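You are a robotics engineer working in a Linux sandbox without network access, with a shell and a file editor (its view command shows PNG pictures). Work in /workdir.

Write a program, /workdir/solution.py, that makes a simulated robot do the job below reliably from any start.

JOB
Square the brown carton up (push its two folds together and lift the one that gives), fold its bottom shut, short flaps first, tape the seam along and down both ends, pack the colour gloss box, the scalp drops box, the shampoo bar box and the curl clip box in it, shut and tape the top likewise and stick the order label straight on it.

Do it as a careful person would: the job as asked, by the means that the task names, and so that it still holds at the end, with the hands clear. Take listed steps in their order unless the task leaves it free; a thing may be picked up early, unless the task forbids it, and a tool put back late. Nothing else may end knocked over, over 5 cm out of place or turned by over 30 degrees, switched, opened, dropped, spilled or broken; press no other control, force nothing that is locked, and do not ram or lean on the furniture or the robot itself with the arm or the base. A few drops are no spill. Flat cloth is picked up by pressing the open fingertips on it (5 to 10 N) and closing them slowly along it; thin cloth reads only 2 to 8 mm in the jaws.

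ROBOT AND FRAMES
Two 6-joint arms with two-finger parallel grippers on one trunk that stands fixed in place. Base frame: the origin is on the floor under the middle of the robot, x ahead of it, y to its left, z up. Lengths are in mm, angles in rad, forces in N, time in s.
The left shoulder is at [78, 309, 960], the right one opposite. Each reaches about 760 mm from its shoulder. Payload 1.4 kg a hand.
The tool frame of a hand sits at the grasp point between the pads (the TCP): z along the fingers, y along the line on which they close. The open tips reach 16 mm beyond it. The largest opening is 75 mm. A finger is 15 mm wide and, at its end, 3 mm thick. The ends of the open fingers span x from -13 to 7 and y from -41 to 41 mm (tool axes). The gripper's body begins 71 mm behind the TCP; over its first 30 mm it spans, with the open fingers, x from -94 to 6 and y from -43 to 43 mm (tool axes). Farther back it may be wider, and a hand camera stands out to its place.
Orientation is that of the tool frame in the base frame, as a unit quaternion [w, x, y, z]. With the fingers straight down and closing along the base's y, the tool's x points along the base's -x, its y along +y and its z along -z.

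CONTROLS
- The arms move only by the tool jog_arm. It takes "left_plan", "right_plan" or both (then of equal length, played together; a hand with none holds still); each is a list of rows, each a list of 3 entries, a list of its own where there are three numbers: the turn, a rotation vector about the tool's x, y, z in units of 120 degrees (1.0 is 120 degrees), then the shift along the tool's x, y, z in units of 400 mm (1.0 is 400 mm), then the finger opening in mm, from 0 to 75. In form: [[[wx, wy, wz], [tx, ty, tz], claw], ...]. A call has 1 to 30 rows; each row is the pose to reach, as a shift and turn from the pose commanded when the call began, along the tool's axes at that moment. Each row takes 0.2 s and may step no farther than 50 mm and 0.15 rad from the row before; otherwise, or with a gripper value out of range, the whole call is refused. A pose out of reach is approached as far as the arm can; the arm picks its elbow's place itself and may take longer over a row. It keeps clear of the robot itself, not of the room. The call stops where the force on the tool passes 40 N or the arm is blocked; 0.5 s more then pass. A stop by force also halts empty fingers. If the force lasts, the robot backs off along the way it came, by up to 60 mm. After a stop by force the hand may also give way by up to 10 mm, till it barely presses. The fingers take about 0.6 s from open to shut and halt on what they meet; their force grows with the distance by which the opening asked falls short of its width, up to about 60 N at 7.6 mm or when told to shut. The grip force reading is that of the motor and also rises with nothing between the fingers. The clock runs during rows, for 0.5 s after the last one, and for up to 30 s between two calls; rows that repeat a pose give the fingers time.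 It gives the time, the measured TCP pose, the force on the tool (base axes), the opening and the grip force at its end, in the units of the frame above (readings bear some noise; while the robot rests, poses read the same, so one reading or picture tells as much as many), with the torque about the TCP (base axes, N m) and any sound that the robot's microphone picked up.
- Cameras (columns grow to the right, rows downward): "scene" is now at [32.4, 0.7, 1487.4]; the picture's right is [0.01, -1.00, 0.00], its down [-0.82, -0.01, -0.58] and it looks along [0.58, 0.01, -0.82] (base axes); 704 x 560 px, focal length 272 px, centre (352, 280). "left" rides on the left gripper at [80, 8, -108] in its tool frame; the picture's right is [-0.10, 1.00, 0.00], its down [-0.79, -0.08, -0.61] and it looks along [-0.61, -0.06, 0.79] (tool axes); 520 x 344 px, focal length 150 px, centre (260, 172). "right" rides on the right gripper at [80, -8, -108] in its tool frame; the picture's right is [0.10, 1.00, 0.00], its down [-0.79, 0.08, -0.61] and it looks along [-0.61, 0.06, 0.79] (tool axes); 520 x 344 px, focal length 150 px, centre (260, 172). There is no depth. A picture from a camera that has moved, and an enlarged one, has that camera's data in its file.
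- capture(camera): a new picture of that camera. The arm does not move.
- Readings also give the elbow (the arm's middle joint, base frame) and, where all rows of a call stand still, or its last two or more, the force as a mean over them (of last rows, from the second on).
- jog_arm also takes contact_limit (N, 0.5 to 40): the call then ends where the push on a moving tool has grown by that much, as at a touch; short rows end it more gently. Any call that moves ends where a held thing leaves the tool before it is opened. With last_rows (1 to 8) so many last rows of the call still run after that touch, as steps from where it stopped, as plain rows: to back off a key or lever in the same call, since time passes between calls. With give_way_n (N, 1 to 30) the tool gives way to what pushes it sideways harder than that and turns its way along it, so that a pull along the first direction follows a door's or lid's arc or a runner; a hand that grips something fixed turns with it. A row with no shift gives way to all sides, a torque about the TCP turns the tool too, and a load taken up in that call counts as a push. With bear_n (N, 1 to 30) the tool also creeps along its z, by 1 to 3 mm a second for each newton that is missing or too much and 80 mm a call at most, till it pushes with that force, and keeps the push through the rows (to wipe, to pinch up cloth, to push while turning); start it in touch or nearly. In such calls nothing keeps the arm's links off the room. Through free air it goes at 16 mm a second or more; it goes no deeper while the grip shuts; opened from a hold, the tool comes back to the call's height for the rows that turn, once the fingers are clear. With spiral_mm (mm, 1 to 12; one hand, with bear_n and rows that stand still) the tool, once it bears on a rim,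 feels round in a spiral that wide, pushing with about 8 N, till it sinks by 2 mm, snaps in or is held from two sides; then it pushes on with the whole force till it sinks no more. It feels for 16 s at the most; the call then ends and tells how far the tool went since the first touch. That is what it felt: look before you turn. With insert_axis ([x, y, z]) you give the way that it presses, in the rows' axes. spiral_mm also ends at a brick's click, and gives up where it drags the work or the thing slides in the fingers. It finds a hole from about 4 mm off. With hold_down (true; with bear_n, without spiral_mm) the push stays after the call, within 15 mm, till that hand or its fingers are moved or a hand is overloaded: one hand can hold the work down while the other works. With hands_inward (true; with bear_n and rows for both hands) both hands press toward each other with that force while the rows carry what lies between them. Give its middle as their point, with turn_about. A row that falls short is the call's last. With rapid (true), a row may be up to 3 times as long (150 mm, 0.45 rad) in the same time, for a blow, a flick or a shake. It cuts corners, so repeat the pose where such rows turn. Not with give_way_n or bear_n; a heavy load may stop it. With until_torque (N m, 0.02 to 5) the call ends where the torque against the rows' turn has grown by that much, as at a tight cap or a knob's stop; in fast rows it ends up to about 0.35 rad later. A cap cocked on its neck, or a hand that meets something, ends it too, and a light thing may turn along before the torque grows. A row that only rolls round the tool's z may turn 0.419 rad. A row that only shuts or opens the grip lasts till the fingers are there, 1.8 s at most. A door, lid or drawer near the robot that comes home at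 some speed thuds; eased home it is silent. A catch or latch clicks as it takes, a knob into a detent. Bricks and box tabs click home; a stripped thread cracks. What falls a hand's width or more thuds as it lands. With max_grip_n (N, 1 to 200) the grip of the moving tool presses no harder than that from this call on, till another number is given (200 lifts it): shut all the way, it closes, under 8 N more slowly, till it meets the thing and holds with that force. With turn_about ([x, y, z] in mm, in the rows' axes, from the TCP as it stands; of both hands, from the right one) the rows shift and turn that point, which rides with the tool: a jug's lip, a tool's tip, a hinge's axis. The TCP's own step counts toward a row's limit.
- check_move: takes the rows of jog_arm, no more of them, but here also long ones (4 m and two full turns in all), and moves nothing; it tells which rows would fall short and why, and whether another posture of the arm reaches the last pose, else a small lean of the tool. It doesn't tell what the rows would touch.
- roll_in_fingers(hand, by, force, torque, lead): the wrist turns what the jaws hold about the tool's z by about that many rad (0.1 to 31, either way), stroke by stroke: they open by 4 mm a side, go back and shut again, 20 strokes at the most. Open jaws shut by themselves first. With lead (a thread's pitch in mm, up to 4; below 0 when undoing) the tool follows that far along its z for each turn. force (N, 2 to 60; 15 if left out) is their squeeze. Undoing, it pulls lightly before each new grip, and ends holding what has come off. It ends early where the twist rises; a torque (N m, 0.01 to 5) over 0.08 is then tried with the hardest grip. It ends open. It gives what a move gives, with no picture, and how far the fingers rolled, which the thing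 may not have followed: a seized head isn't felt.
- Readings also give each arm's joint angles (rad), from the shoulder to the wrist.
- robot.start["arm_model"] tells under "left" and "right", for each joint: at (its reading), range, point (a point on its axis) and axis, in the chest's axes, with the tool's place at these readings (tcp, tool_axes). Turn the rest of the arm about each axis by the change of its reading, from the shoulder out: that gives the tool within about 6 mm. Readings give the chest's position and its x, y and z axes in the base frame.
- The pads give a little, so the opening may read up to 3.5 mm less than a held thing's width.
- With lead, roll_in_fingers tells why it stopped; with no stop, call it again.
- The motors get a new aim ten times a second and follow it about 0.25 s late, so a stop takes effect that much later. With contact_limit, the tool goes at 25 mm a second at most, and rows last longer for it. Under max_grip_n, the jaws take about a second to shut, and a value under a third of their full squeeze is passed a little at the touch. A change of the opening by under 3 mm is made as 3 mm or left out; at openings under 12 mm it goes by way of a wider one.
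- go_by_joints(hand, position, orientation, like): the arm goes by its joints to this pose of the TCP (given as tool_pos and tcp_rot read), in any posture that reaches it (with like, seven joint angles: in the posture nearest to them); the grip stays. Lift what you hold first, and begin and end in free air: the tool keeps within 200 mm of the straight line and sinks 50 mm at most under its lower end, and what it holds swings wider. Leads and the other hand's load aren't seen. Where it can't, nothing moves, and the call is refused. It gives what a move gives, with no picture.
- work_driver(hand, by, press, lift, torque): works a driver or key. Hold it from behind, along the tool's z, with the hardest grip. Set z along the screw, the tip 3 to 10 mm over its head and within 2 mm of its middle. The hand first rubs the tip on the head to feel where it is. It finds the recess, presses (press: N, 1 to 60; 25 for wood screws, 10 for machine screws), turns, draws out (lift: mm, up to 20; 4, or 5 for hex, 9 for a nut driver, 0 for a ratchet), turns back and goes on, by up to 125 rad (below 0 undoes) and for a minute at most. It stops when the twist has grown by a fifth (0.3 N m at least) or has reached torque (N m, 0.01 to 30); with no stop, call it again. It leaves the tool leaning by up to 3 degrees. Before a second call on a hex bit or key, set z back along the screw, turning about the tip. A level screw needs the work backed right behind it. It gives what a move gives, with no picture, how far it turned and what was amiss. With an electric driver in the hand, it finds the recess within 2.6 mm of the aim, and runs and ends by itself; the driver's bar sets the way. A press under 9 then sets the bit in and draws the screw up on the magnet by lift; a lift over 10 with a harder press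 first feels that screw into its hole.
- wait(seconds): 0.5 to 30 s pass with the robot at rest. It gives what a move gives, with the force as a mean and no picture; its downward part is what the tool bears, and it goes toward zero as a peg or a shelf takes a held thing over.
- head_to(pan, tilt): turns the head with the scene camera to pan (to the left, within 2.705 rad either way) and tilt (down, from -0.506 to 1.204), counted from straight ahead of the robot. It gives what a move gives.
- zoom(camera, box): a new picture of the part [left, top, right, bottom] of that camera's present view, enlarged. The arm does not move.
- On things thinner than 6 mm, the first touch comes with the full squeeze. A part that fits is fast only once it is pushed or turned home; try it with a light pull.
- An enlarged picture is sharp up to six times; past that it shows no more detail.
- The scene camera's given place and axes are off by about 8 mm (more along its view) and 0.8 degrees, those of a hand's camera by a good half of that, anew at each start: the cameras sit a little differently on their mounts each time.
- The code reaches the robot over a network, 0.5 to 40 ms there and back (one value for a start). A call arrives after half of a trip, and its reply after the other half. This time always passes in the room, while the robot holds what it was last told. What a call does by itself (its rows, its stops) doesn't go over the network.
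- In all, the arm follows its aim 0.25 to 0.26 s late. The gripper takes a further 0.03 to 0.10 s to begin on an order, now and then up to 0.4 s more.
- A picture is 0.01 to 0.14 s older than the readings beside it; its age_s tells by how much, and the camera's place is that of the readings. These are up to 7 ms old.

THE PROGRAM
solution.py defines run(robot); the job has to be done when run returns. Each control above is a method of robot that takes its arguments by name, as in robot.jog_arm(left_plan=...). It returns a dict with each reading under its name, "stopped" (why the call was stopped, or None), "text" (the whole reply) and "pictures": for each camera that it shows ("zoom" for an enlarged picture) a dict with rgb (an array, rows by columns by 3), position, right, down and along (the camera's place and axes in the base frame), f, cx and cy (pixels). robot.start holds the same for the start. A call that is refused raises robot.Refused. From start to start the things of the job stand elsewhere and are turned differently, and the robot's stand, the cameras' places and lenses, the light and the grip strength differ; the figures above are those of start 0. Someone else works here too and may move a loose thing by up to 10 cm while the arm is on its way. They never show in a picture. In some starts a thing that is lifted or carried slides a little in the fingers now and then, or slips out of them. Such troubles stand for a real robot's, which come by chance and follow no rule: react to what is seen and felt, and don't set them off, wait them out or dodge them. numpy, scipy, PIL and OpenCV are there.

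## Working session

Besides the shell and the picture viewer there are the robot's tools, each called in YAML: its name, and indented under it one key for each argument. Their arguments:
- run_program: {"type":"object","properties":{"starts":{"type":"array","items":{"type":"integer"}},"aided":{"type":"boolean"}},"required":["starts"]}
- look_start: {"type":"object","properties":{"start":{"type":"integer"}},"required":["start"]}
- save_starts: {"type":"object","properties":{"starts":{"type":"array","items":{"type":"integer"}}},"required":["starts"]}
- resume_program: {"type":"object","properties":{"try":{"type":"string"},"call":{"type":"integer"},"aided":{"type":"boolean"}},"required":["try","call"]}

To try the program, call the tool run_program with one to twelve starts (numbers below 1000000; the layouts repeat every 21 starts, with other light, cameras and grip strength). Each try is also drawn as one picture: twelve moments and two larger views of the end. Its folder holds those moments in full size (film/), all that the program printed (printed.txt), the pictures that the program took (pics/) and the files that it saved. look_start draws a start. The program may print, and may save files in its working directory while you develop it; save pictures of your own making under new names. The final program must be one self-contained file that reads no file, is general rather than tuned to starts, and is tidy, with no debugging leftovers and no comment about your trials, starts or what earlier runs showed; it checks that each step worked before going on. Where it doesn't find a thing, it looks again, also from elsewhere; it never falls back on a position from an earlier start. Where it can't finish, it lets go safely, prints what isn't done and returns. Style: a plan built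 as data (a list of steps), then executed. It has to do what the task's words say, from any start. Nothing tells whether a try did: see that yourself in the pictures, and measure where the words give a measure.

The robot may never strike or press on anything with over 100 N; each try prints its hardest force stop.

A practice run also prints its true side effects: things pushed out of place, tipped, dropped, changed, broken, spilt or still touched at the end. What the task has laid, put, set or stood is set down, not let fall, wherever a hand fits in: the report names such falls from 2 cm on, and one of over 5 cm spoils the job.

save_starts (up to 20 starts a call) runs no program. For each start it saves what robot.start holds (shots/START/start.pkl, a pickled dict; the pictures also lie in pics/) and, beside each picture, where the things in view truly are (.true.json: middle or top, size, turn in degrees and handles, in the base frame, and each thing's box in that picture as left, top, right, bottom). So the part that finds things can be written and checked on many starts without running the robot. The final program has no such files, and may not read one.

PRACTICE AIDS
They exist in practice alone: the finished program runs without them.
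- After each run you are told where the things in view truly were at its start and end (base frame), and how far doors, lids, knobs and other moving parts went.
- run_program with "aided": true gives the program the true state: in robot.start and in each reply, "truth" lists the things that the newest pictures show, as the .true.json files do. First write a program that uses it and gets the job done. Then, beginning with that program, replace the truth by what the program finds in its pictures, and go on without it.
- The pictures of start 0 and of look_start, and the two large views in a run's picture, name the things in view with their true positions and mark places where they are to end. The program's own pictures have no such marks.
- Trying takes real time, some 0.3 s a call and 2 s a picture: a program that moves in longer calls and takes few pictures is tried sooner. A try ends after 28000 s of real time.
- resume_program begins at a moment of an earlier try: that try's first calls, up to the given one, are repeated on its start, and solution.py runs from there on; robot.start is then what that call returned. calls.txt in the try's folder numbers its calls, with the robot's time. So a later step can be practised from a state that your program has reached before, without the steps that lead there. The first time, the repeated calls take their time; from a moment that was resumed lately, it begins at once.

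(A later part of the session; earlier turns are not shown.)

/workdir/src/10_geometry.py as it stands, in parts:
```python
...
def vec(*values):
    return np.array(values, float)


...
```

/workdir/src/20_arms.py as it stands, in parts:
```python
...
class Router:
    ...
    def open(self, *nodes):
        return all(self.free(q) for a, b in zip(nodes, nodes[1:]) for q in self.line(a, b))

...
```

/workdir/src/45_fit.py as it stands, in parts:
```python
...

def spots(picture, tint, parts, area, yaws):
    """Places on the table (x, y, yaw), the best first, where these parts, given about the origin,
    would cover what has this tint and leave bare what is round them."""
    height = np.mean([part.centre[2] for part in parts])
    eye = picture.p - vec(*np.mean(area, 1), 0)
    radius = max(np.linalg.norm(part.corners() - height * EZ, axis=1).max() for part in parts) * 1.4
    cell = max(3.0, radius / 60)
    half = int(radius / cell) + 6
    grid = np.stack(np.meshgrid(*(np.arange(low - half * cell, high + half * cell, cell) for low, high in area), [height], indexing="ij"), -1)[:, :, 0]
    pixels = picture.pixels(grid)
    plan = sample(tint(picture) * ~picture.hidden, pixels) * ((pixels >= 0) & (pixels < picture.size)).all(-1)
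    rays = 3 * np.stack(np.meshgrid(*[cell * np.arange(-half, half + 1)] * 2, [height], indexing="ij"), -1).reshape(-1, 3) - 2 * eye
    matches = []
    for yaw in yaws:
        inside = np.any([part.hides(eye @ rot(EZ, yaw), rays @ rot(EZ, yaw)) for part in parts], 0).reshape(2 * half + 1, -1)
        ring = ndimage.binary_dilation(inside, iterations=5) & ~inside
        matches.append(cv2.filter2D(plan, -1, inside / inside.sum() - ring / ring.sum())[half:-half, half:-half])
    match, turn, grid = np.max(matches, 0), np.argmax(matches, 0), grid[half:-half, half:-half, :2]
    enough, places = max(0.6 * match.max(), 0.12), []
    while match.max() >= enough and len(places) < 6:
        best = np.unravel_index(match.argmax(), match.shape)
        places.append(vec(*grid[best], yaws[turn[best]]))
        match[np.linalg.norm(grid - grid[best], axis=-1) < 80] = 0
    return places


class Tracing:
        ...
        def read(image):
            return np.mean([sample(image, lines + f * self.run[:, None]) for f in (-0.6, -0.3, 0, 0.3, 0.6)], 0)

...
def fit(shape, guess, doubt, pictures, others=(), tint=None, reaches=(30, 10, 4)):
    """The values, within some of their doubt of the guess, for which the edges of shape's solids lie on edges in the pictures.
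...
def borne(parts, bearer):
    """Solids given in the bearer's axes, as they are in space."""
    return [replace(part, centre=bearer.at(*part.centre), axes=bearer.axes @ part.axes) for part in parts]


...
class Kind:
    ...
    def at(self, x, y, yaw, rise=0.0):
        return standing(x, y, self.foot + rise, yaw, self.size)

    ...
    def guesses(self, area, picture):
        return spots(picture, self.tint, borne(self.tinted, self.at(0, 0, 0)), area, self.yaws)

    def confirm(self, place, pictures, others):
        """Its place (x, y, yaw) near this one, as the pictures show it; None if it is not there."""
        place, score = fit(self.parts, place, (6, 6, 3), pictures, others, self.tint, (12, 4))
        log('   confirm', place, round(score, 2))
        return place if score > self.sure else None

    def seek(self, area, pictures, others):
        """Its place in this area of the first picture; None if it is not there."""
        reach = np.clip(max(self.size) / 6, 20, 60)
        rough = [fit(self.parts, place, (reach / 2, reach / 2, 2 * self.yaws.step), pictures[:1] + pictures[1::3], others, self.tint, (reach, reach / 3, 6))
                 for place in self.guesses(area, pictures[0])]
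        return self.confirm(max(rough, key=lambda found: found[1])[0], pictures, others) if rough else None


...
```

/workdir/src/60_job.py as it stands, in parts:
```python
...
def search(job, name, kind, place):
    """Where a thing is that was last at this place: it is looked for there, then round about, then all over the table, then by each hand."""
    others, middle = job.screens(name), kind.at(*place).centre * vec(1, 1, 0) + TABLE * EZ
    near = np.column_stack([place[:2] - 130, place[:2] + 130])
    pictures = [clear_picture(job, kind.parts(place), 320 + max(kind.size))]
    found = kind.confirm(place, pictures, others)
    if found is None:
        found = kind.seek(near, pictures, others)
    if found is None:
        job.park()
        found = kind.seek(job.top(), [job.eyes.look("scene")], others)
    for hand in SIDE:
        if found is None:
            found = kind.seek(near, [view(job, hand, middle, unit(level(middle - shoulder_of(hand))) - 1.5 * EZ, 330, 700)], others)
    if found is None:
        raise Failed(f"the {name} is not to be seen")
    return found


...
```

```bash
cd /workdir && cat dev/harness.py dev/mk.sh dev/fake.py dev/data.py dev/replay.py dev/x20.py dev/x14.py dev/last.sh
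```

```text
# ================================================================ development harness
import pickle, base64, time, traceback, json
np.set_printoptions(precision=1, suppress=True, linewidth=200)


def log(*a):
    with open('out.txt', 'a') as f: print(*a, file=f)


class Proxy:
    def __init__(self, robot, n=0):
        self.r, self.n, self.start, self.Refused = robot, n, robot.start, robot.Refused
        self.truth = robot.start.get('truth'); self.read = {k: list(map(float, np.atleast_1d(v))) for k, v in robot.start.items() if k.startswith(('left_', 'right_'))}
    def __getattr__(self, name):
        f = getattr(self.r, name)
        def call(**k):
            self.n += 1
            out = f(**k)
            if 'left_tool_pos' in out: self.read = {k: list(map(float, np.atleast_1d(v))) for k, v in out.items() if k.startswith(('left_', 'right_'))}
            if name in ('capture', 'zoom'):
                self.truth = out.get('truth')
                with open('truth.jsonl', 'a') as g: g.write(json.dumps(dict(n=self.n, call=name, args=k, read=self.read, truth=self.truth)) + '\n')
            if out.get('stopped'): log('  STOP', self.n, out['stopped'])
            return out
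        return call
    def __reduce__(self): return (dict, ())


_move = Body.move
def move(self, left=None, right=None, tag='', **k):
    for h, ws in (('left', left), ('right', right)):
        if ws is not None:
            last = self.arms[h].goal; m = 9
            for w in ws if isinstance(ws, list) else [ws]:
                last = w.after(last); m = min(m, self.arms[h].margin(last))
            if m < 0.04: log('  !! reach', tag, h, round(m, 2))
    ok = _move(self, left, right, **k)
    if tag:
        for h, ws in (('left', left), ('right', right)):
            a = self.arms[h]
            if ws is not None: log(f"  {tag} #{self.robot.n} t={self.last['t']} {h[0]} tip={a.tip} e={a.p - a.goal.p} re={np.degrees(rotvec(a.R @ a.goal.R.T))} w={a.width}")
    for h, ws in (('left', left), ('right', right)):
        a = self.arms[h]
        if ws is not None and not a.goal.force.any() and a.miss()[0] > (4.5 if k.get('exact') else 22):
            log(f"  ?? {tag} #{self.robot.n} {h[0]} e={a.p - a.goal.p} p={a.p} q={a.q.round(2).tolist()} dq={np.degrees(a.solve(a.goal) - a.q)} cmd={np.degrees(a.command - a.reading)} apart={apart(*[b.spheres(b.q, b.goal.grip) for b in self.arms.values()]):.0f} trunk={gaps(a.spheres(a.q, a.goal.grip), TRUNK).min():.0f}")
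    return ok
Body.move = move


_nodes = Router.nodes
def nodes(self):
    out = _nodes(self)
    if out is None: log('  no route', self.arm.hand, [(int(g.argmin()), round(float(g.min()))) for _, g in self.ends], len(self.retreats(self.start)), len(self.retreats(self.end)), self.start.round(2).tolist(), self.end.round(2).tolist())
    return out
Router.nodes = nodes


def project(pic, X):
    d = np.asarray(X, float) - pic["position"]
    z = d @ pic["along"]
    return np.stack([pic["cx"] + pic["f"] * (d @ pic["right"]) / z, pic["cy"] + pic["f"] * (d @ pic["down"]) / z], -1)


def peek(job, X, size, cam='scene'):
    """zoom picture round X"""
    robot = job.body.robot
    if cam != 'scene' or getattr(job, '_scene', None) is None:
        base = robot.capture(camera=cam)['pictures'][cam]
        base = dict(base, shape=base['rgb'].shape, rgb=None)
        if cam == 'scene': job._scene = base
    else: base = job._scene
    u, v = project(base, X); H, W = base['shape'][:2]
    w = min(W, size * base['f'] / ((np.array(X) - base['position']) @ base['along'])); h = w * H / W
    u = np.clip(u, w / 2, W - w / 2); v = np.clip(v, h / 2, H - h / 2)
    return robot.zoom(camera=cam, box=[int(u - w / 2), int(v - h / 2), int(u + w / 2), int(v + h / 2)])['pictures']['zoom']


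def true_carton(truth, prior):
    T = {t['name'].replace('brown carton', '').strip(): t for t in truth if t['name'].startswith('brown carton')}
    c = replace(prior, flaps=dict(prior.flaps))
    for w in ('right', 'left', 'back'):
        if w + ' wall' in T: c.angle = T[w + ' wall']['now'] if w != 'back' else 180 - T['back wall']['now']
    for (w, e) in c.flaps:
        k = f"{w} {'top' if e > 0 else 'bottom'} flap"
        if k in T: c.flaps[w, e] = T[k]['now']
    def at(x): return replace(c, centre=c.centre + x[:3], axes=Rotation.from_rotvec(x[3:] / 100).as_matrix() @ c.axes)
    def res(x):
        m = at(x); r = [x * 0.01]
        for w in WALLS:
            k = '' if w == 'front' else w + ' wall'
            if k in T: r.append(m.wall(w).centre - T[k]['centre'])
            for e in (-1, 1):
                k = f"{w} {'top' if e > 0 else 'bottom'} flap"
                if k in T: r.append(m.hinge(w, e)[0] - T[k]['pivot'])
        return np.concatenate(r)
    s = optimize.least_squares(res, np.zeros(6))
    return at(s.x), float(np.abs(s.fun).max()), T


def brief(c):
    return f"{c.centre} psi={c.yaw:.1f} ang={c.angle:.1f} " + ' '.join(f"{w[0]}{'bt'[e > 0]}={a:.0f}" for (w, e), a in c.flaps.items() if abs(a) > 2)


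def see(job, tag='', size=620, snap=True):
    if snap: peek(job, job.carton.centre, size)
    if not job.body.robot.truth: return
    c, err, T = true_carton(job.body.robot.truth, job.carton)
    up = c.axes[:, np.argmax(np.abs(c.axes[2]))]; up = up * np.sign(up[2])
    log(f"  TRUE {tag} #{job.body.robot.n} {brief(c)} up={(up[:2]*57.3)} n={len(T)}")


_fit_carton = fit_carton
def fit_carton(job, *a, **k):
    c, score = _fit_carton(job, *a, **k); was = job.carton
    log(f"  seen #{job.body.robot.n} {brief(c)} s={score:.2f} moved={c.centre[:2] - was.centre[:2]} {wrap(c.yaw - was.yaw):.1f}")
    job.carton = c; see(job, snap=False); job.carton = was
    return c, score


def truth_of(job, name):
    t = [t for t in job.body.robot.truth or [] if t['name'] == {GUN: 'red tape gun'}.get(name, name)]
    return t and (t[0]['centre'], t[0]['yaw'], t[0]['tilt'])


def run(robot):
    g = globals()
    first = 0
    if g.get('STATE'):
        first, n, job = pickle.loads(base64.b64decode(STATE))
        job = thaw(job); job.body.robot = Proxy(robot, n)
    else:
        job = Job(Proxy(robot))
    names = [s[0] for s in STEPS]
    if isinstance(first, str): first = names.index(first) + 1
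    for name, step, *args in STEPS[first:]:
        t0 = time.process_time()
        try:
            step(job, *args)
        except Exception:
            log(traceback.format_exc()[-900:]); print('failed in', name); return
        log(f"== {name} done #{job.body.robot.n} t={job.body.last['t']} cpu={time.process_time() - t0:.1f}")
        job.body.last = {k: v for k, v in job.body.last.items() if k not in ('pictures', 'truth', 'arm_model')}
        with open(f'state_{name}.txt', 'w') as f:
            f.write(f"{job.body.robot.n} " + base64.b64encode(pickle.dumps((name, job.body.robot.n, freeze(job)))).decode())


def freeze(o):
    if isinstance(o, Proxy): return None
    if isinstance(o, Eyes): return ('__obj__', 'Eyes', freeze(dict(mounts=o.mounts, whole={k: replace(p, rgb=p.rgb.shape, hidden=None) for k, p in o.whole.items()})))
    if isinstance(o, np.ndarray): return ('__array__', o.tolist(), o.shape, str(o.dtype))
    if isinstance(o, dict): return {k: freeze(v) for k, v in o.items()}
    if isinstance(o, list): return [freeze(v) for v in o]
    if isinstance(o, tuple): return tuple(freeze(v) for v in o)
    if isinstance(o, np.generic): return o.item()
    if type(o).__name__ in globals() and hasattr(o, '__dict__'): return ('__obj__', type(o).__name__, freeze(vars(o)))
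    return o


def thaw(o):
    if isinstance(o, tuple) and o and isinstance(o[0], str) and o[0] == '__array__': return np.array(o[1], o[3]).reshape(o[2])
    if isinstance(o, tuple) and o and isinstance(o[0], str) and o[0] == '__obj__':
        x = object.__new__(globals()[o[1]]); x.__dict__.update(thaw(o[2]))
        if isinstance(x, Picture): x.rgb = np.zeros(x.rgb, np.uint8)
        if isinstance(x, Job) and hasattr(x, 'eyes'): x.eyes.body = x.body
        if isinstance(x, Body): x.left, x.right = x.arms['left'], x.arms['right']
        return x
    if isinstance(o, dict): return {k: thaw(v) for k, v in o.items()}
    if isinstance(o, list): return [thaw(v) for v in o]
    if isinstance(o, tuple): return tuple(thaw(v) for v in o)
    return o



#!/bin/bash
# mk.sh experiment.py [run step] : solution.py = src/* + harness + experiment (+ the state after that step of that run)
cd /workdir
cat src/[1-8]*.py dev/harness.py $1 > solution.py
if [ -n "$2" ]; then d=$(ls -d runs/$2*); read n s < $d/state_$3.txt; echo "STATE='$s'" >> solution.py; echo "resume $(basename $d) call $n: $(grep "^$n " $d/calls.txt)"; fi
python3 -m py_compile solution.py; date
"""Dry run of solution.py on a perfect, empty robot: checks plans and reach without the simulator."""
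import sys, pickle, os, json, numpy as np
from scipy.spatial.transform import Rotation
os.makedirs('/tmp/fake', exist_ok=True); os.chdir('/tmp/fake')
if os.path.exists('out.txt'): os.remove('out.txt')
G = {'__name__': 'solution'}
import types; M = types.ModuleType('solution'); sys.modules['solution'] = M; G = M.__dict__
exec(compile(open('/workdir/solution.py').read(), 'solution.py', 'exec'), G)
class Fake:
    class Refused(Exception): pass
    def __init__(s, k):
        s.start = pickle.load(open(f'/workdir/shots/{k}/start.pkl', 'rb')); s.t = 0
        d = json.load(open(f'/workdir/shots/{k}/pics/000_scene.true.json')); s.start['truth'] = d if isinstance(d, list) else d['things']
    def reply(s):
        b = s.body; out = dict(t=round(s.t, 1), stopped=None, text='')
        for h, a in b.arms.items():
            q = a.solve(a.goal); q = np.clip(q - a.zero - G['droop'](h, q) + G['SAG'] * a.effort(a.goal, q), G['LOW'], G['HIGH']); p, R = G['chain'](h, q)[:2]; x, y, z, w = Rotation.from_matrix(R).as_quat()
            out.update({h + '_tool_pos': p, h + '_tcp_rot': [w, x, y, z], h + '_joint angles': np.insert(q, 2, 0), h + '_width': s.width(a), h + '_force': [0, 0, 0]})
        return out
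    def width(s, a):
        if a.goal.grip: a.had = None; return a.goal.grip
        if getattr(a, 'had', None): return a.had
        if a.width > 30:
            for n, t in s.job.things.items():
                if n in G['BOXES'] and np.linalg.norm(t.centre - a.goal.p) < 55: a.had = t.size[0]; return a.had
            if np.linalg.norm(s.job.gun.centre - a.goal.p) < 80: a.had = 21.8; return 21.8
        return 21.8 if a.load.weight > 4 else 0.0
    def jog_arm(s, **k): s.t += 0.5 + 0.2 * len(k.get('left_plan') or k.get('right_plan')); return s.reply()
    def wait(s, seconds): s.t += seconds; return s.reply()
    def go_by_joints(s, **k): s.t += 0.7; return s.reply()
    def head_to(s, **k): s.t += 1; return s.reply()
    def zoom(s, camera, box): return dict(s.reply(), truth=s.start['truth'], pictures=dict(zoom=s.start['pictures'][camera]))
    def capture(s, camera): return dict(s.reply(), truth=s.start['truth'], pictures=s.start['pictures'])
f = Fake(int(sys.argv[1]) if len(sys.argv) > 1 else 12)
_play = G['Body'].play
def play(self, *a, **k): f.body = self; return _play(self, *a, **k)
G['Body'].play = play
_init = G['Body'].__init__
def init(self, r): _init(self, r); f.body = self
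G['Body'].__init__ = init
_jinit = G['Job'].__init__
def jinit(self, r): f.job = self; _jinit(self, r)
G['Job'].__init__ = jinit
_thaw = G['thaw']
def thaw(o):
    x = _thaw(o)
    if isinstance(x, G['Body']): f.body = x
    if isinstance(x, G['Job']): f.job = x
    return x
G['thaw'] = thaw
G['see_box'] = G['see_held'] = G['see_gun'] = lambda *a, **k: None
G['peek'] = lambda *a, **k: None
G['see'] = lambda job, *a, **k: job.carton
G['landmarks'] = G['calibrate'] = lambda *a: None
G['Arm'].learn = lambda *a: None
G['run'](f)
print(open('out.txt').read())
exec(open('/workdir/dev/imp.py').read())
from s import *
import json,glob,time,pickle,os,sys
from PIL import Image
def rundir(run): return f"/workdir/runs/{run}" if os.path.isdir(f"/workdir/runs/{run}") else glob.glob(f"/workdir/runs/{run}*")[0]
def load(run):
    d=rundir(run)
    rows=[json.loads(l) for l in open(d+'/truth.jsonl')]
    fs=sorted(glob.glob(d+'/pics/*.png'),key=lambda f:int(os.path.basename(f).split('_')[0])); fs=[f for f in fs if not os.path.basename(f).startswith('000')]
    out=[]; k=0
    for r in rows:
        want='zoom' if r['call']=='zoom' else r['args']['camera']
        while not fs[k].endswith(want+'.png'): k+=1
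        f=fs[k]; k+=1
        j=json.load(open(f[:-4]+'.json')); j['rgb']=np.array(Image.open(f).convert('RGB'))
        out.append(dict(name=os.path.basename(f)[:-4],cam=r['args']['camera'],shot=j,read=r['read'],truth=r['truth'],n=r['n'],call=r['call']))
    return out
class Still:
    def __init__(s,start): s.start=start
def start_of(run):
    d=rundir(run); P={}
    for c in ('scene','left','right'):
        j=json.load(open(f'{d}/pics/000_{c}.json')); j['rgb']=np.array(Image.open(f'{d}/pics/000_{c}.png').convert('RGB')); P[c]=j
    return P
def restore(run,step='cal'):
    import base64
    n,s=open(rundir(run)+f'/state_{step}.txt').read().split()
    return thaw(pickle.loads(base64.b64decode(s))[2])
def placed(job,d):
    job.body.take(scalars(d['read'])); p=job.eyes.placed(Picture.given(d['cam'],d['shot'])); return replace(p,hidden=p.covered(job.body.spheres()))
def draw(im,pic,solids,col=(255,0,0),k=1):
    for s in solids:
        c=s.corners()
        if pic.depth(c).min()<20: continue
        u=(pic.pixels(c)+.5)*k-.5
        for bit in (1,2,4):
            for i in range(8):
                if not i&bit: cv2.line(im,tuple((u[i]*16).astype(int).tolist()),tuple((u[i|bit]*16).astype(int).tolist()),col,1,cv2.LINE_AA,4)
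    return im
def sheet(ims,cols,name='a',w=None):
    w=w or 1500//cols; ims=[cv2.resize(i,(w,int(w*i.shape[0]/i.shape[1])),interpolation=cv2.INTER_AREA) for i in ims]; h=max(i.shape[0] for i in ims)
    W=np.zeros((h*((len(ims)+cols-1)//cols),w*cols,3),np.uint8)
    for k,i in enumerate(ims): W[k//cols*h:k//cols*h+i.shape[0],k%cols*w:(k%cols+1)*w]=i
    Image.fromarray(W).save(f'/workdir/v/{name}.png')
def scalars(r): return {k:(v[0] if len(v)==1 else v) for k,v in r.items()}
RUNS=['060_start0','061_start1','060_start2']+[f'061_start{k}' for k in range(3,14)]+['060_start20']

def traced(pic,solids,k=2,box=None,col=(0,255,255)):
    im=cv2.resize(pic.rgb,None,fx=k,fy=k,interpolation=cv2.INTER_CUBIC); t=Tracing(pic,solids,[],None,3)
    for a,r in zip(t.at,t.run): cv2.line(im,tuple((((a-r/4+.5)*k-.5)*16).astype(int).tolist()),tuple((((a+r/4+.5)*k-.5)*16).astype(int).tolist()),col,1,cv2.LINE_AA,4)
    if box and len(t.at):
        c=(t.at.min(0)+t.at.max(0))/2*k; h=np.ptp(t.at,axis=0).max()*k*.6+6
        im=cv2.getRectSubPix(im,(int(2*h),int(2*h)),tuple(c.tolist()))
    return im
"""survey() on the saved pictures of run 060/061; saves /workdir/v/lay/K.txt (state)"""
exec(open('/workdir/dev/data.py').read())
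import base64
os.makedirs('/workdir/v/lay',exist_ok=True); os.chdir('/tmp')
for run in RUNS[int(sys.argv[1])::2]:
    D=load(run); job=restore(run,'cal'); t=time.time(); L=[]; M.log=lambda *a:L.append(a)
< truncated lines 298-301 >
...ts['scene']=(ZERO,np.eye(3))
    def look_round(job):
        shots=[]
        for d in D[1:24]:
            p=placed(job,d); shots.append((p,job.body.arms[p.camera].reading if p.camera in SIDE else None,landmarks(p)))
        job.body.take(last); return calibrate(job.eyes,shots)
    M.look_round=look_round; job.eyes.look=lambda c:(lambda p:(job.body.take(last),p)[1])(placed(job,D[0]))
    try: survey(job)
    except Failed as e: print(run,e,L)
    del job.eyes.look
    T=json.load(open(rundir(run)+'/layout.json'))
    print(run,[l[1] for l in L if l[0]=='rises'],[l[2] for l in L if 'confirm' in l[0]],np.array([job.things[n].centre[:2]-T[n]['centre'][:2] for n in BOXES]).T.round(0).tolist(),round(time.time()-t),flush=True)
    open(f'/workdir/v/lay/{run[9:]}.txt','w').write('0 '+base64.b64encode(pickle.dumps(('survey',0,freeze(job)))).decode())
def report(job):
    for n,t in job.things.items(): log(n,place_of(t),truth_of(job,n))
    log(brief(job.carton)); see(job)
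STEPS=[('survey',survey),('report',report)]
half = LENGTH / 2 + BOARD
def roller(job,tag):
    arm=job.body.right; p=arm.p+arm.R@job.held.at(*ROLLER); d=seam_way(job.carton); q=p-on_seam(job.carton,BOTTOM,0)
    log('     roller',tag,np.array([q@d,q@np.cross(d,EZ),q[2]]),'F',job.body.last['right_force'])
def view(job, hand, target, toward, distance, size):
    arm = job.body.arms[hand]; solids = job.solids(); other=job.body.arms[OTHER[hand]]; other=other.spheres_at(other.goal)
    eye=vec(80, 8 * SIDE[hand], -108); axis=unit(vec(-.61,-.06*SIDE[hand],.79))
    own=np.vstack([hand_spheres(hand,round(arm.goal.grip))[:-3],arm.load.spheres]); rel=own[:,:3]-eye; dist=np.linalg.norm(rel,axis=1)
    rays=[rot(EY,a)@rot(np.cross(axis,EY),b)@axis for a in (0,15,30) for b in (-45,-30,0,30,45)]
    rays=[r for r in rays if (np.arccos(rel@r/dist)-np.arcsin(np.minimum(own[:,3]/dist,1))).min()>0.12]
    base = frame(toward, x=np.cross(toward, vec(.3, .2, .9)))
    opts=[(base@rot(heading(a),l)@rot(EZ,r)@frame(ray,y=EY).T,ray,l) for ray in rays for l in (0,20,40) for a in range(0,360,45 if l else 360) for r in range(0,360,30)]
    def way(R,ray,l): return Way(target-R@(eye+distance*ray),R,arm.goal.grip,ZERO,ZERO)
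    def score(o,high):
        w=way(*o); cost=o[2]/100+norm(arm.solve(w)-arm.q)/8
        e=min(1,job.body.ease(hand,[(w,solids)],high+cost))
        return (e if e-cost<=high else min(e,apart(arm.spheres_at(w),other)/60))-cost
    o,e=best_of(opts,score); log('view',len(rays),round(e,2),o[1].round(2).tolist(),o[2])
    job.travel(**{hand:way(*o)}); peek(job,target,size,hand)
def test(job, end=BOTTOM):
    body, d = job.body, seam_way(job.carton)
    job.travel(right=rolling(job, end, -half - 45, -58, 125))
    see_held(job)
    body.move(right=rolling(job, end, -half - 22, -58, 125), step=10, exact=2); roller(job,'near')
    body.move(right=rolling(job, end, -half - 12, -58, 125, 6*d), step=4, hold=2); roller(job,'press')
    body.move(right=rolling(job,end,-half-12,-22,125,6*d+EZ), step=3, hold=1); roller(job,'upwall')
    body.move(right=[rolling(job,end,-half-12,-22,125),rolling(job,end,-half-45,-22,125)], step=6)
    view(job,'right',on_seam(job.carton,end,-half,-30), unit(d-0.3*EZ), 260, 200)
    job.travel(right=rolling(job, end, -half - 45, -58, 125))
    body.move(right=rolling(job, end, -half - 22, -58, 125), step=10, exact=2); roller(job,'near')
    body.move(right=rolling(job, end, -half - 12, -58, 125, 6*d), step=4, hold=2); roller(job,'press')
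    body.move(right=rolling(job,end,-half-12,-8,125,6*d+EZ), step=3, hold=1); roller(job,'upwall')
    body.move(right=rolling(job,end,-half-9,8,110,4*d), step=3, turn=3, hold=1); roller(job,'corner')
    body.move(right=rolling(job,end,-half+4,12,100,2*d-4*EZ), step=3, turn=3, hold=1); roller(job,'top')
    body.move(right=rolling(job,end,-60,12,85,1.5*d-6*EZ), step=6, turn=3, hold=1); roller(job,'along')
    body.move(right=[rolling(job,end,-60,12,85),rolling(job,end,-70,50,85)], step=6)
    view(job,'right',on_seam(job.carton,end,-half,-30), unit(d-0.3*EZ), 260, 200)
STEPS=[('hold',None),('test',test)]
#!/bin/bash
# usage: last.sh ncols scale [first count] ; montage of zooms of last run
d=$(ls -d /workdir/runs/*/ | tail -1); [ -n "$RUN" ] && d=/workdir/runs/$RUN/
python3 - "$d" "$@" <<'PY'
import sys,glob,os
from PIL import Image, ImageDraw
d=sys.argv[1]; n=int(sys.argv[2]); s=float(sys.argv[3])
fs=sorted(glob.glob(d+'pics/*zoom.png'))
if len(sys.argv)>4:
    a=int(sys.argv[4]); fs=fs[a:]
    if len(sys.argv)>5: fs=fs[:int(sys.argv[5])]
w=int(704*s); h=max(int(w*Image.open(f).height/Image.open(f).width) for f in fs)
W=Image.new('RGB',(w*n,h*((len(fs)+n-1)//n)))
for j,f in enumerate(fs):
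    im=Image.open(f).convert("RGB"); im=im.rotate(180) if im.width==520 and os.environ.get("FLIP") else im; im=im.resize((w,int(im.height*w/im.width)),Image.LANCZOS); ImageDraw.Draw(im).text((3,3),f.split('/')[-1][:-9],fill=(0,255,255))
    W.paste(im,(w*(j%n),h*(j//n)))
W.save('/workdir/v/a.png'); print(d,len(fs))
PY
```

View /workdir/start0/pics/000_scene.png

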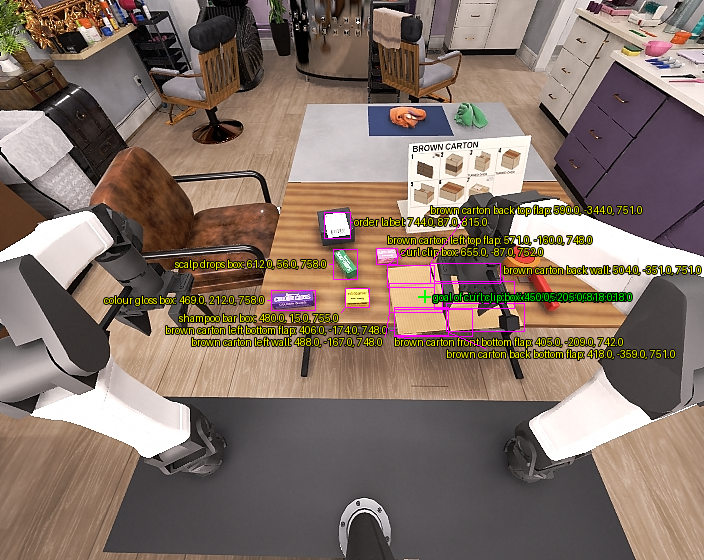

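```bash
cd /workdir && cat dev/replay.py dev/imp.py; cat runs/061_start1/layout.json | head -c 3000; ls runs/061_start1 v/lay
```

```text
"""survey() on the saved pictures of run 060/061; saves /workdir/v/lay/K.txt (state)"""
exec(open('/workdir/dev/data.py').read())
import base64
os.makedirs('/workdir/v/lay',exist_ok=True); os.chdir('/tmp')
for run in RUNS[int(sys.argv[1])::2]:
    D=load(run); job=restore(run,'cal'); t=time.time(); L=[]; M.log=lambda *a:L.append(a)
    job.things={}; job.carton=Carton(ZERO, np.column_stack([EY, EZ, EX]), 2.0); job.held=None; vars(job).pop('gun',None); last=job.body.last
    for h,a in job.body.arms.items():
        a.zero,a.shift=np.zeros(6),ZERO; d=D[4 if h=='left' else 14]; g=Picture.given(h,d['shot']); p,R=chain(h,np.delete(d['read'][h+'_joint angles'],2))[:2]; job.eyes.mounts[h]=((g.p-p)@R,R.T@g.R)
    job.eyes.mounts['scene']=(ZERO,np.eye(3))
    def look_round(job):
        shots=[]
        for d in D[1:24]:
            p=placed(job,d); shots.append((p,job.body.arms[p.camera].reading if p.camera in SIDE else None,landmarks(p)))
        job.body.take(last); return calibrate(job.eyes,shots)
    M.look_round=look_round; job.eyes.look=lambda c:(lambda p:(job.body.take(last),p)[1])(placed(job,D[0]))
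    try: survey(job)
    except Failed as e: print(run,e,L)
    del job.eyes.look
    T=json.load(open(rundir(run)+'/layout.json'))
    print(run,[l[1] for l in L if l[0]=='rises'],[l[2] for l in L if 'confirm' in l[0]],np.array([job.things[n].centre[:2]-T[n]['centre'][:2] for n in BOXES]).T.round(0).tolist(),round(time.time()-t),flush=True)
    open(f'/workdir/v/lay/{run[9:]}.txt','w').write('0 '+base64.b64encode(pickle.dumps(('survey',0,freeze(job)))).decode())
import sys,types
M=types.ModuleType('s'); sys.modules['s']=M; exec(compile(open('/workdir/solution.py').read(),'solution.py','exec'),M.__dict__)
{"brown carton": {"name": "brown carton", "centre": [368.0, -78.0, 742.0], "size": [220.0, 96.0, 4.0], "yaw": -67.0, "tilt": 0, "foot_top_z": [740.0, 743.0]}, "colour gloss box": {"name": "colour gloss box", "centre": [536.0, 215.0, 758.0], "size": [36.0, 125.0, 36.0], "yaw": 168.0, "tilt": 0, "foot_top_z": [740.0, 776.0]}, "brown carton inside": {"name": "brown carton inside", "top": [329.0, -95.0, 818.0], "size": [208.0, 138.0], "yaw": -67.0}, "scalp drops box": {"name": "scalp drops box", "centre": [351.0, 220.0, 758.0], "size": [36.0, 100.0, 36.0], "yaw": -94.0, "tilt": 0, "foot_top_z": [740.0, 776.0]}, "shampoo bar box": {"name": "shampoo bar box", "centre": [425.0, 141.0, 755.0], "size": [50.0, 70.0, 30.0], "yaw": 177.0, "tilt": 0, "foot_top_z": [740.0, 770.0]}, "curl clip box": {"name": "curl clip box", "centre": [337.0, 329.0, 752.0], "size": [45.0, 65.0, 25.0], "yaw": 73.0, "tilt": 0, "foot_top_z": [740.0, 765.0]}, "order label": {"name": "order label", "centre": [635.0, 172.0, 815.0], "size": [76.0, 114.0, 0.0], "yaw": -84.0, "tilt": 0, "foot_top_z": [814.0, 816.0]}, "brown carton left bottom flap": {"name": "brown carton left bottom flap", "centre": [278.0, -79.0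, 748.0], "handles": [[260.0, -113.0, 749.0]], "moves": "turns", "axis": [0.4, -0.92, 0.03], "pivot": [313.0, -64.0, 748.0], "now": 0.0, "shut_open": [90.0, 0.0]}, "brown carton left wall": {"name": "brown carton left wall", "centre": [354.0, -46.0, 748.0], "moves": "turns", "axis": [-0.92, -0.4, 0.0], "pivot": [384.0, -115.0, 749.0], "now": 2.0, "shut_open": [90.0, 0.0]}, "brown carton front bottom flap": {"name": "brown carton front bottom flap", "centre": [289.0, -113.0, 742.0], "handles": [[247.0, -92.0, 742.0]], "moves": "turns", "axis": [-0.4, 0.92, 0.0], "pivot": [324.0, -97.0, 742.0], "now": 0.0, "shut_open": [90.0, 0.0]}, "brown carton left top flap": {"name": "brown carton left top flap", "centre": [429.0, -13.0, 748.0], "handles": [[457.0, -1.0, 748.0]], "moves": "turns", "axis": [-0.4, 0.92, -0.03], "pivot": [394.0, -28.0, 748.0], "now": 0.0, "shut_open": [90.0, 0.0]}, "brown carton front top flap": {"name": "brown carton front top flap", "centre": [447.0, -44.0, 742.0], "handles": [[474.0, -32.0, 742.0]], "moves": "turns", "axis": [0.4, -0.92, 0.0], "pivot": [412.0, -59.0, 742.0], "now": 0.0, "shut_open": [90.0, 0.0]}, "brown carton back bottom flap": {"name": "brown carton back bottom flap", "centre": [348.0, -250.0, 751.0], "handles": [[335.0, -295.0, 751.0]], "moves": "turns", "axis": [0.4, -0.92, 0.0], "pivot": [383.0, -235.0, 751.0], "now": 0.0, "shut_open": [90.0, 0.0]}, "brown carton back wall": {"name": "brown carton back wall", "centre": [428.0, -216.0, 751.0], "moves": "turns", "axis": [-0.92, -0.4, 0.0], "pivot": [471.0, -316.0, 749.0], "now": 178.0, "shut_open": [90.0, 0.0]}, "brown carton back top flap": {"name": "brown carton back top flap", "centre": [507.0, -181.0, 751.0], "handles": [[534.0, -169.0, 751.0]], "moves": "turns", "axis": [-0.4,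 0.92, 0runs/061_start1:
calls.txt
film
film.png
layout.json
out.txt
pics
printed.txt
solution.py
state_cal.txt
state_touch.txt
state_truth.txt
truth.jsonl

v/lay:
0.txt
10.txt
12.txt
2.txt
20.txt
4.txt
6.txt
8.txt
```

```bash
cd /workdir && python3 - <<'E'
import re
p='src/45_fit.py'; s=open(p).read()
s=s.replace('''        return spots(picture, self.tint, borne(self.tinted, self.at(0, 0, 0)), area, self.yaws)
''','''        """Places in the area where it may be; each is tried again by itself, as the camera sees it from there."""
        parts = borne(self.tinted, self.at(0, 0, 0))
        return [again for place in spots(picture, self.tint, parts, area, self.yaws)
                for again in spots(picture, self.tint, parts, round_about(place, 30), self.yaws)[:1]]
''')
s=s.replace('''        reach = np.clip(max(self.size) / 6, 20, 60)
        rough = [fit(self.parts, place, (reach / 2, reach / 2, 2 * self.yaws.step), pictures[:1] + pictures[1::3], others, self.tint, (reach, reach / 3, 6))
                 for place in self.guesses(area, pictures[0])]
        return self.confirm(max(rough, key=lambda found: found[1])[0], pictures, others) if rough else None
''','''        reach, guesses = np.clip(max(self.size) / 6, 20, 60), self.guesses(area, pictures[0])
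        for starts in (guesses, [place + vec(0, 0, turn * self.yaws.step) for place in guesses[:2] for turn in (-12, -6, 6, 12, 18)]):
            rough = [fit(self.parts, place, (reach / 2, reach / 2, 2 * self.yaws.step), pictures[:1] + pictures[1::3], others, self.tint, (reach, reach / 3, 6))
                     for place in starts]
            found = self.confirm(max(rough, key=lambda pair: pair[1])[0], pictures, others) if rough else None
            if found is not None:
                return found
        return None
''')
s=s.replace('''def spots(picture''','''def round_about(place, reach):
    return np.column_stack([place[:2] - reach, place[:2] + reach])


def spots(picture''')
open(p,'w').write(s)
p='src/60_job.py'; s=open(p).read()
s=s.replace("near = np.column_stack([place[:2] - 130, place[:2] + 130])","near = round_about(place, 130)")
open(p,'w').write(s)
E
dev/mk.sh dev/x20.py; export OMP_NUM_THREADS=1; (python3 dev/replay.py 1 > v/r1.txt 2>&1 &) ; python3 dev/replay.py 0 > v/r0.txt 2>&1; cat v/r0.txt v/r1.txt
```

```text
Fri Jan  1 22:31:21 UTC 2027
060_start0 [array([ -9. ,  -9.4, -11.6,  -9.7, -13.2])] [0.64, 1.0, 1.34, 0.87, 1.01, 1.11, 1.11, 1.13, 0.81] [[-9.0, -9.0, -8.0, -9.0], [3.0, 2.0, 0.0, 2.0]] 43
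060_start2 [array([ 0.8, -0.1, -0.2,  1.3, -0.6])] [0.74, 1.15, 1.39, 0.87, 1.21, 1.12, 1.06, 1.29, 0.76] [[-7.0, -9.0, -8.0, -8.0], [3.0, 4.0, 4.0, 3.0]] 38
061_start4 [array([-2.3, -2.7, -4.3, -0.7, -4.3])] [0.57, 1.08, 1.26, 0.89, 1.13, 1.16, 1.07, 1.23, 0.87] [[-9.0, -8.0, -9.0, -10.0], [1.0, -1.0, 1.0, 0.0]] 43
061_start6 [array([-5.4, -5.3, -3.7, -6.9, -7.8])] [0.76, 1.22, 1.35, 0.87, 1.23, 1.13, 1.12, 1.26, 0.91] [[-10.0, -10.0, -10.0, -9.0], [-2.0, -1.0, -2.0, -3.0]] 37
061_start8 [array([-4.4, -4.3, -4.6, -6.3, -6.7])] [0.85, 1.12, 1.35, 0.86, 1.07, 1.13, 1.04, 1.21, 0.73] [[-4.0, -3.0, -3.0, -3.0], [4.0, 4.0, 5.0, 5.0]] 46
061_start10 [array([-0.3, -1.8, -1.9, -1.9, -2. ])] [0.82, 1.14, 1.36, 0.86, 1.12, 1.21, 1.14, 1.26, 0.83] [[-4.0, -5.0, -6.0, -5.0], [-1.0, -1.0, -1.0, -2.0]] 40
061_start12 [array([-1.8, -3.6, -3.4, -1.7, -4.1])] [0.77, 1.13, 1.29, 0.87, 1.1, 1.17, 1.11, 1.19, 0.8] [[-3.0, -3.0, -4.0, -3.0], [4.0, 3.0, 2.0, 4.0]] 43
060_start20 [array([-5.2, -6.7, -6.1, -3.3, -6.8])] [0.81, 1.16, 1.26, 0.82, 1.09, 1.16, 1.0, 1.23, 0.77] [[-5.0, -6.0, -5.0, -6.0], [-1.0, -1.0, 1.0, -1.0]] 52
061_start1 [array([-5.6, -5.3, -3.6, -4.8, -2.2])] [0.72, 1.1, 1.35, 0.83, 1.29, 1.17, 1.17, 1.25, 0.85] [[4.0, 5.0, 5.0, 4.0], [5.0, 4.0, 3.0, 5.0]] 40
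061_start3 [array([ -8.9, -11.3, -10.2, -10.5, -11. ])] [0.79, 1.09, 1.24, 0.86, 1.13, 1.18, 1.13, 1.27, 0.81] [[-12.0, -11.0, -10.0, -10.0], [6.0, 4.0, 3.0, 4.0]] 38
061_start5 [array([-5.7, -3.5, -5.8, -5.2, -7.2])] [0.85, 1.13, 1.36, 0.9, 1.24, 1.35, 1.21, 1.31, 0.86] [[-11.0, -11.0, -11.0, -11.0], [1.0, 1.0, 0.0, -1.0]] 41
061_start7 [array([ 0.4, -6.2,  0. , -2.1, -1.3])] [0.77, 1.16, 1.3, 0.87, 1.06, 1.09, 1.02, 1.17, 0.79] [[3.0, 2.0, 2.0, 2.0], [2.0, 2.0, -0.0, 1.0]] 43
061_start9 [array([-6.2, -6.2, -3.7, -2.1, -6.5])] [0.67, 1.05, 1.36, 0.86, 1.21, 1.16, 1.07, 1.26, 0.84] [[-11.0, -11.0, -11.0, -12.0], [2.0, 2.0, 3.0, 1.0]] 44
061_start11 [array([-1.2, -1.1,  0. ,  0. , -2.5])] [0.74, 1.04, 1.41, 0.93, 1.15, 1.08, 1.06, 1.23, 0.85] [[-10.0, -10.0, -9.0, -10.0], [1.0, 1.0, 1.0, -0.0]] 41
061_start13 [array([-4.3, -2.7, -3.7, -6.4, -5. ])] [0.63, 0.9, 1.31, 0.93, 1.14, 1.06, 1.08, 1.19, 0.79] [[-13.0, -12.0, -12.0, -13.0], [-1.0, -0.0, -0.0, -1.0]] 50
```

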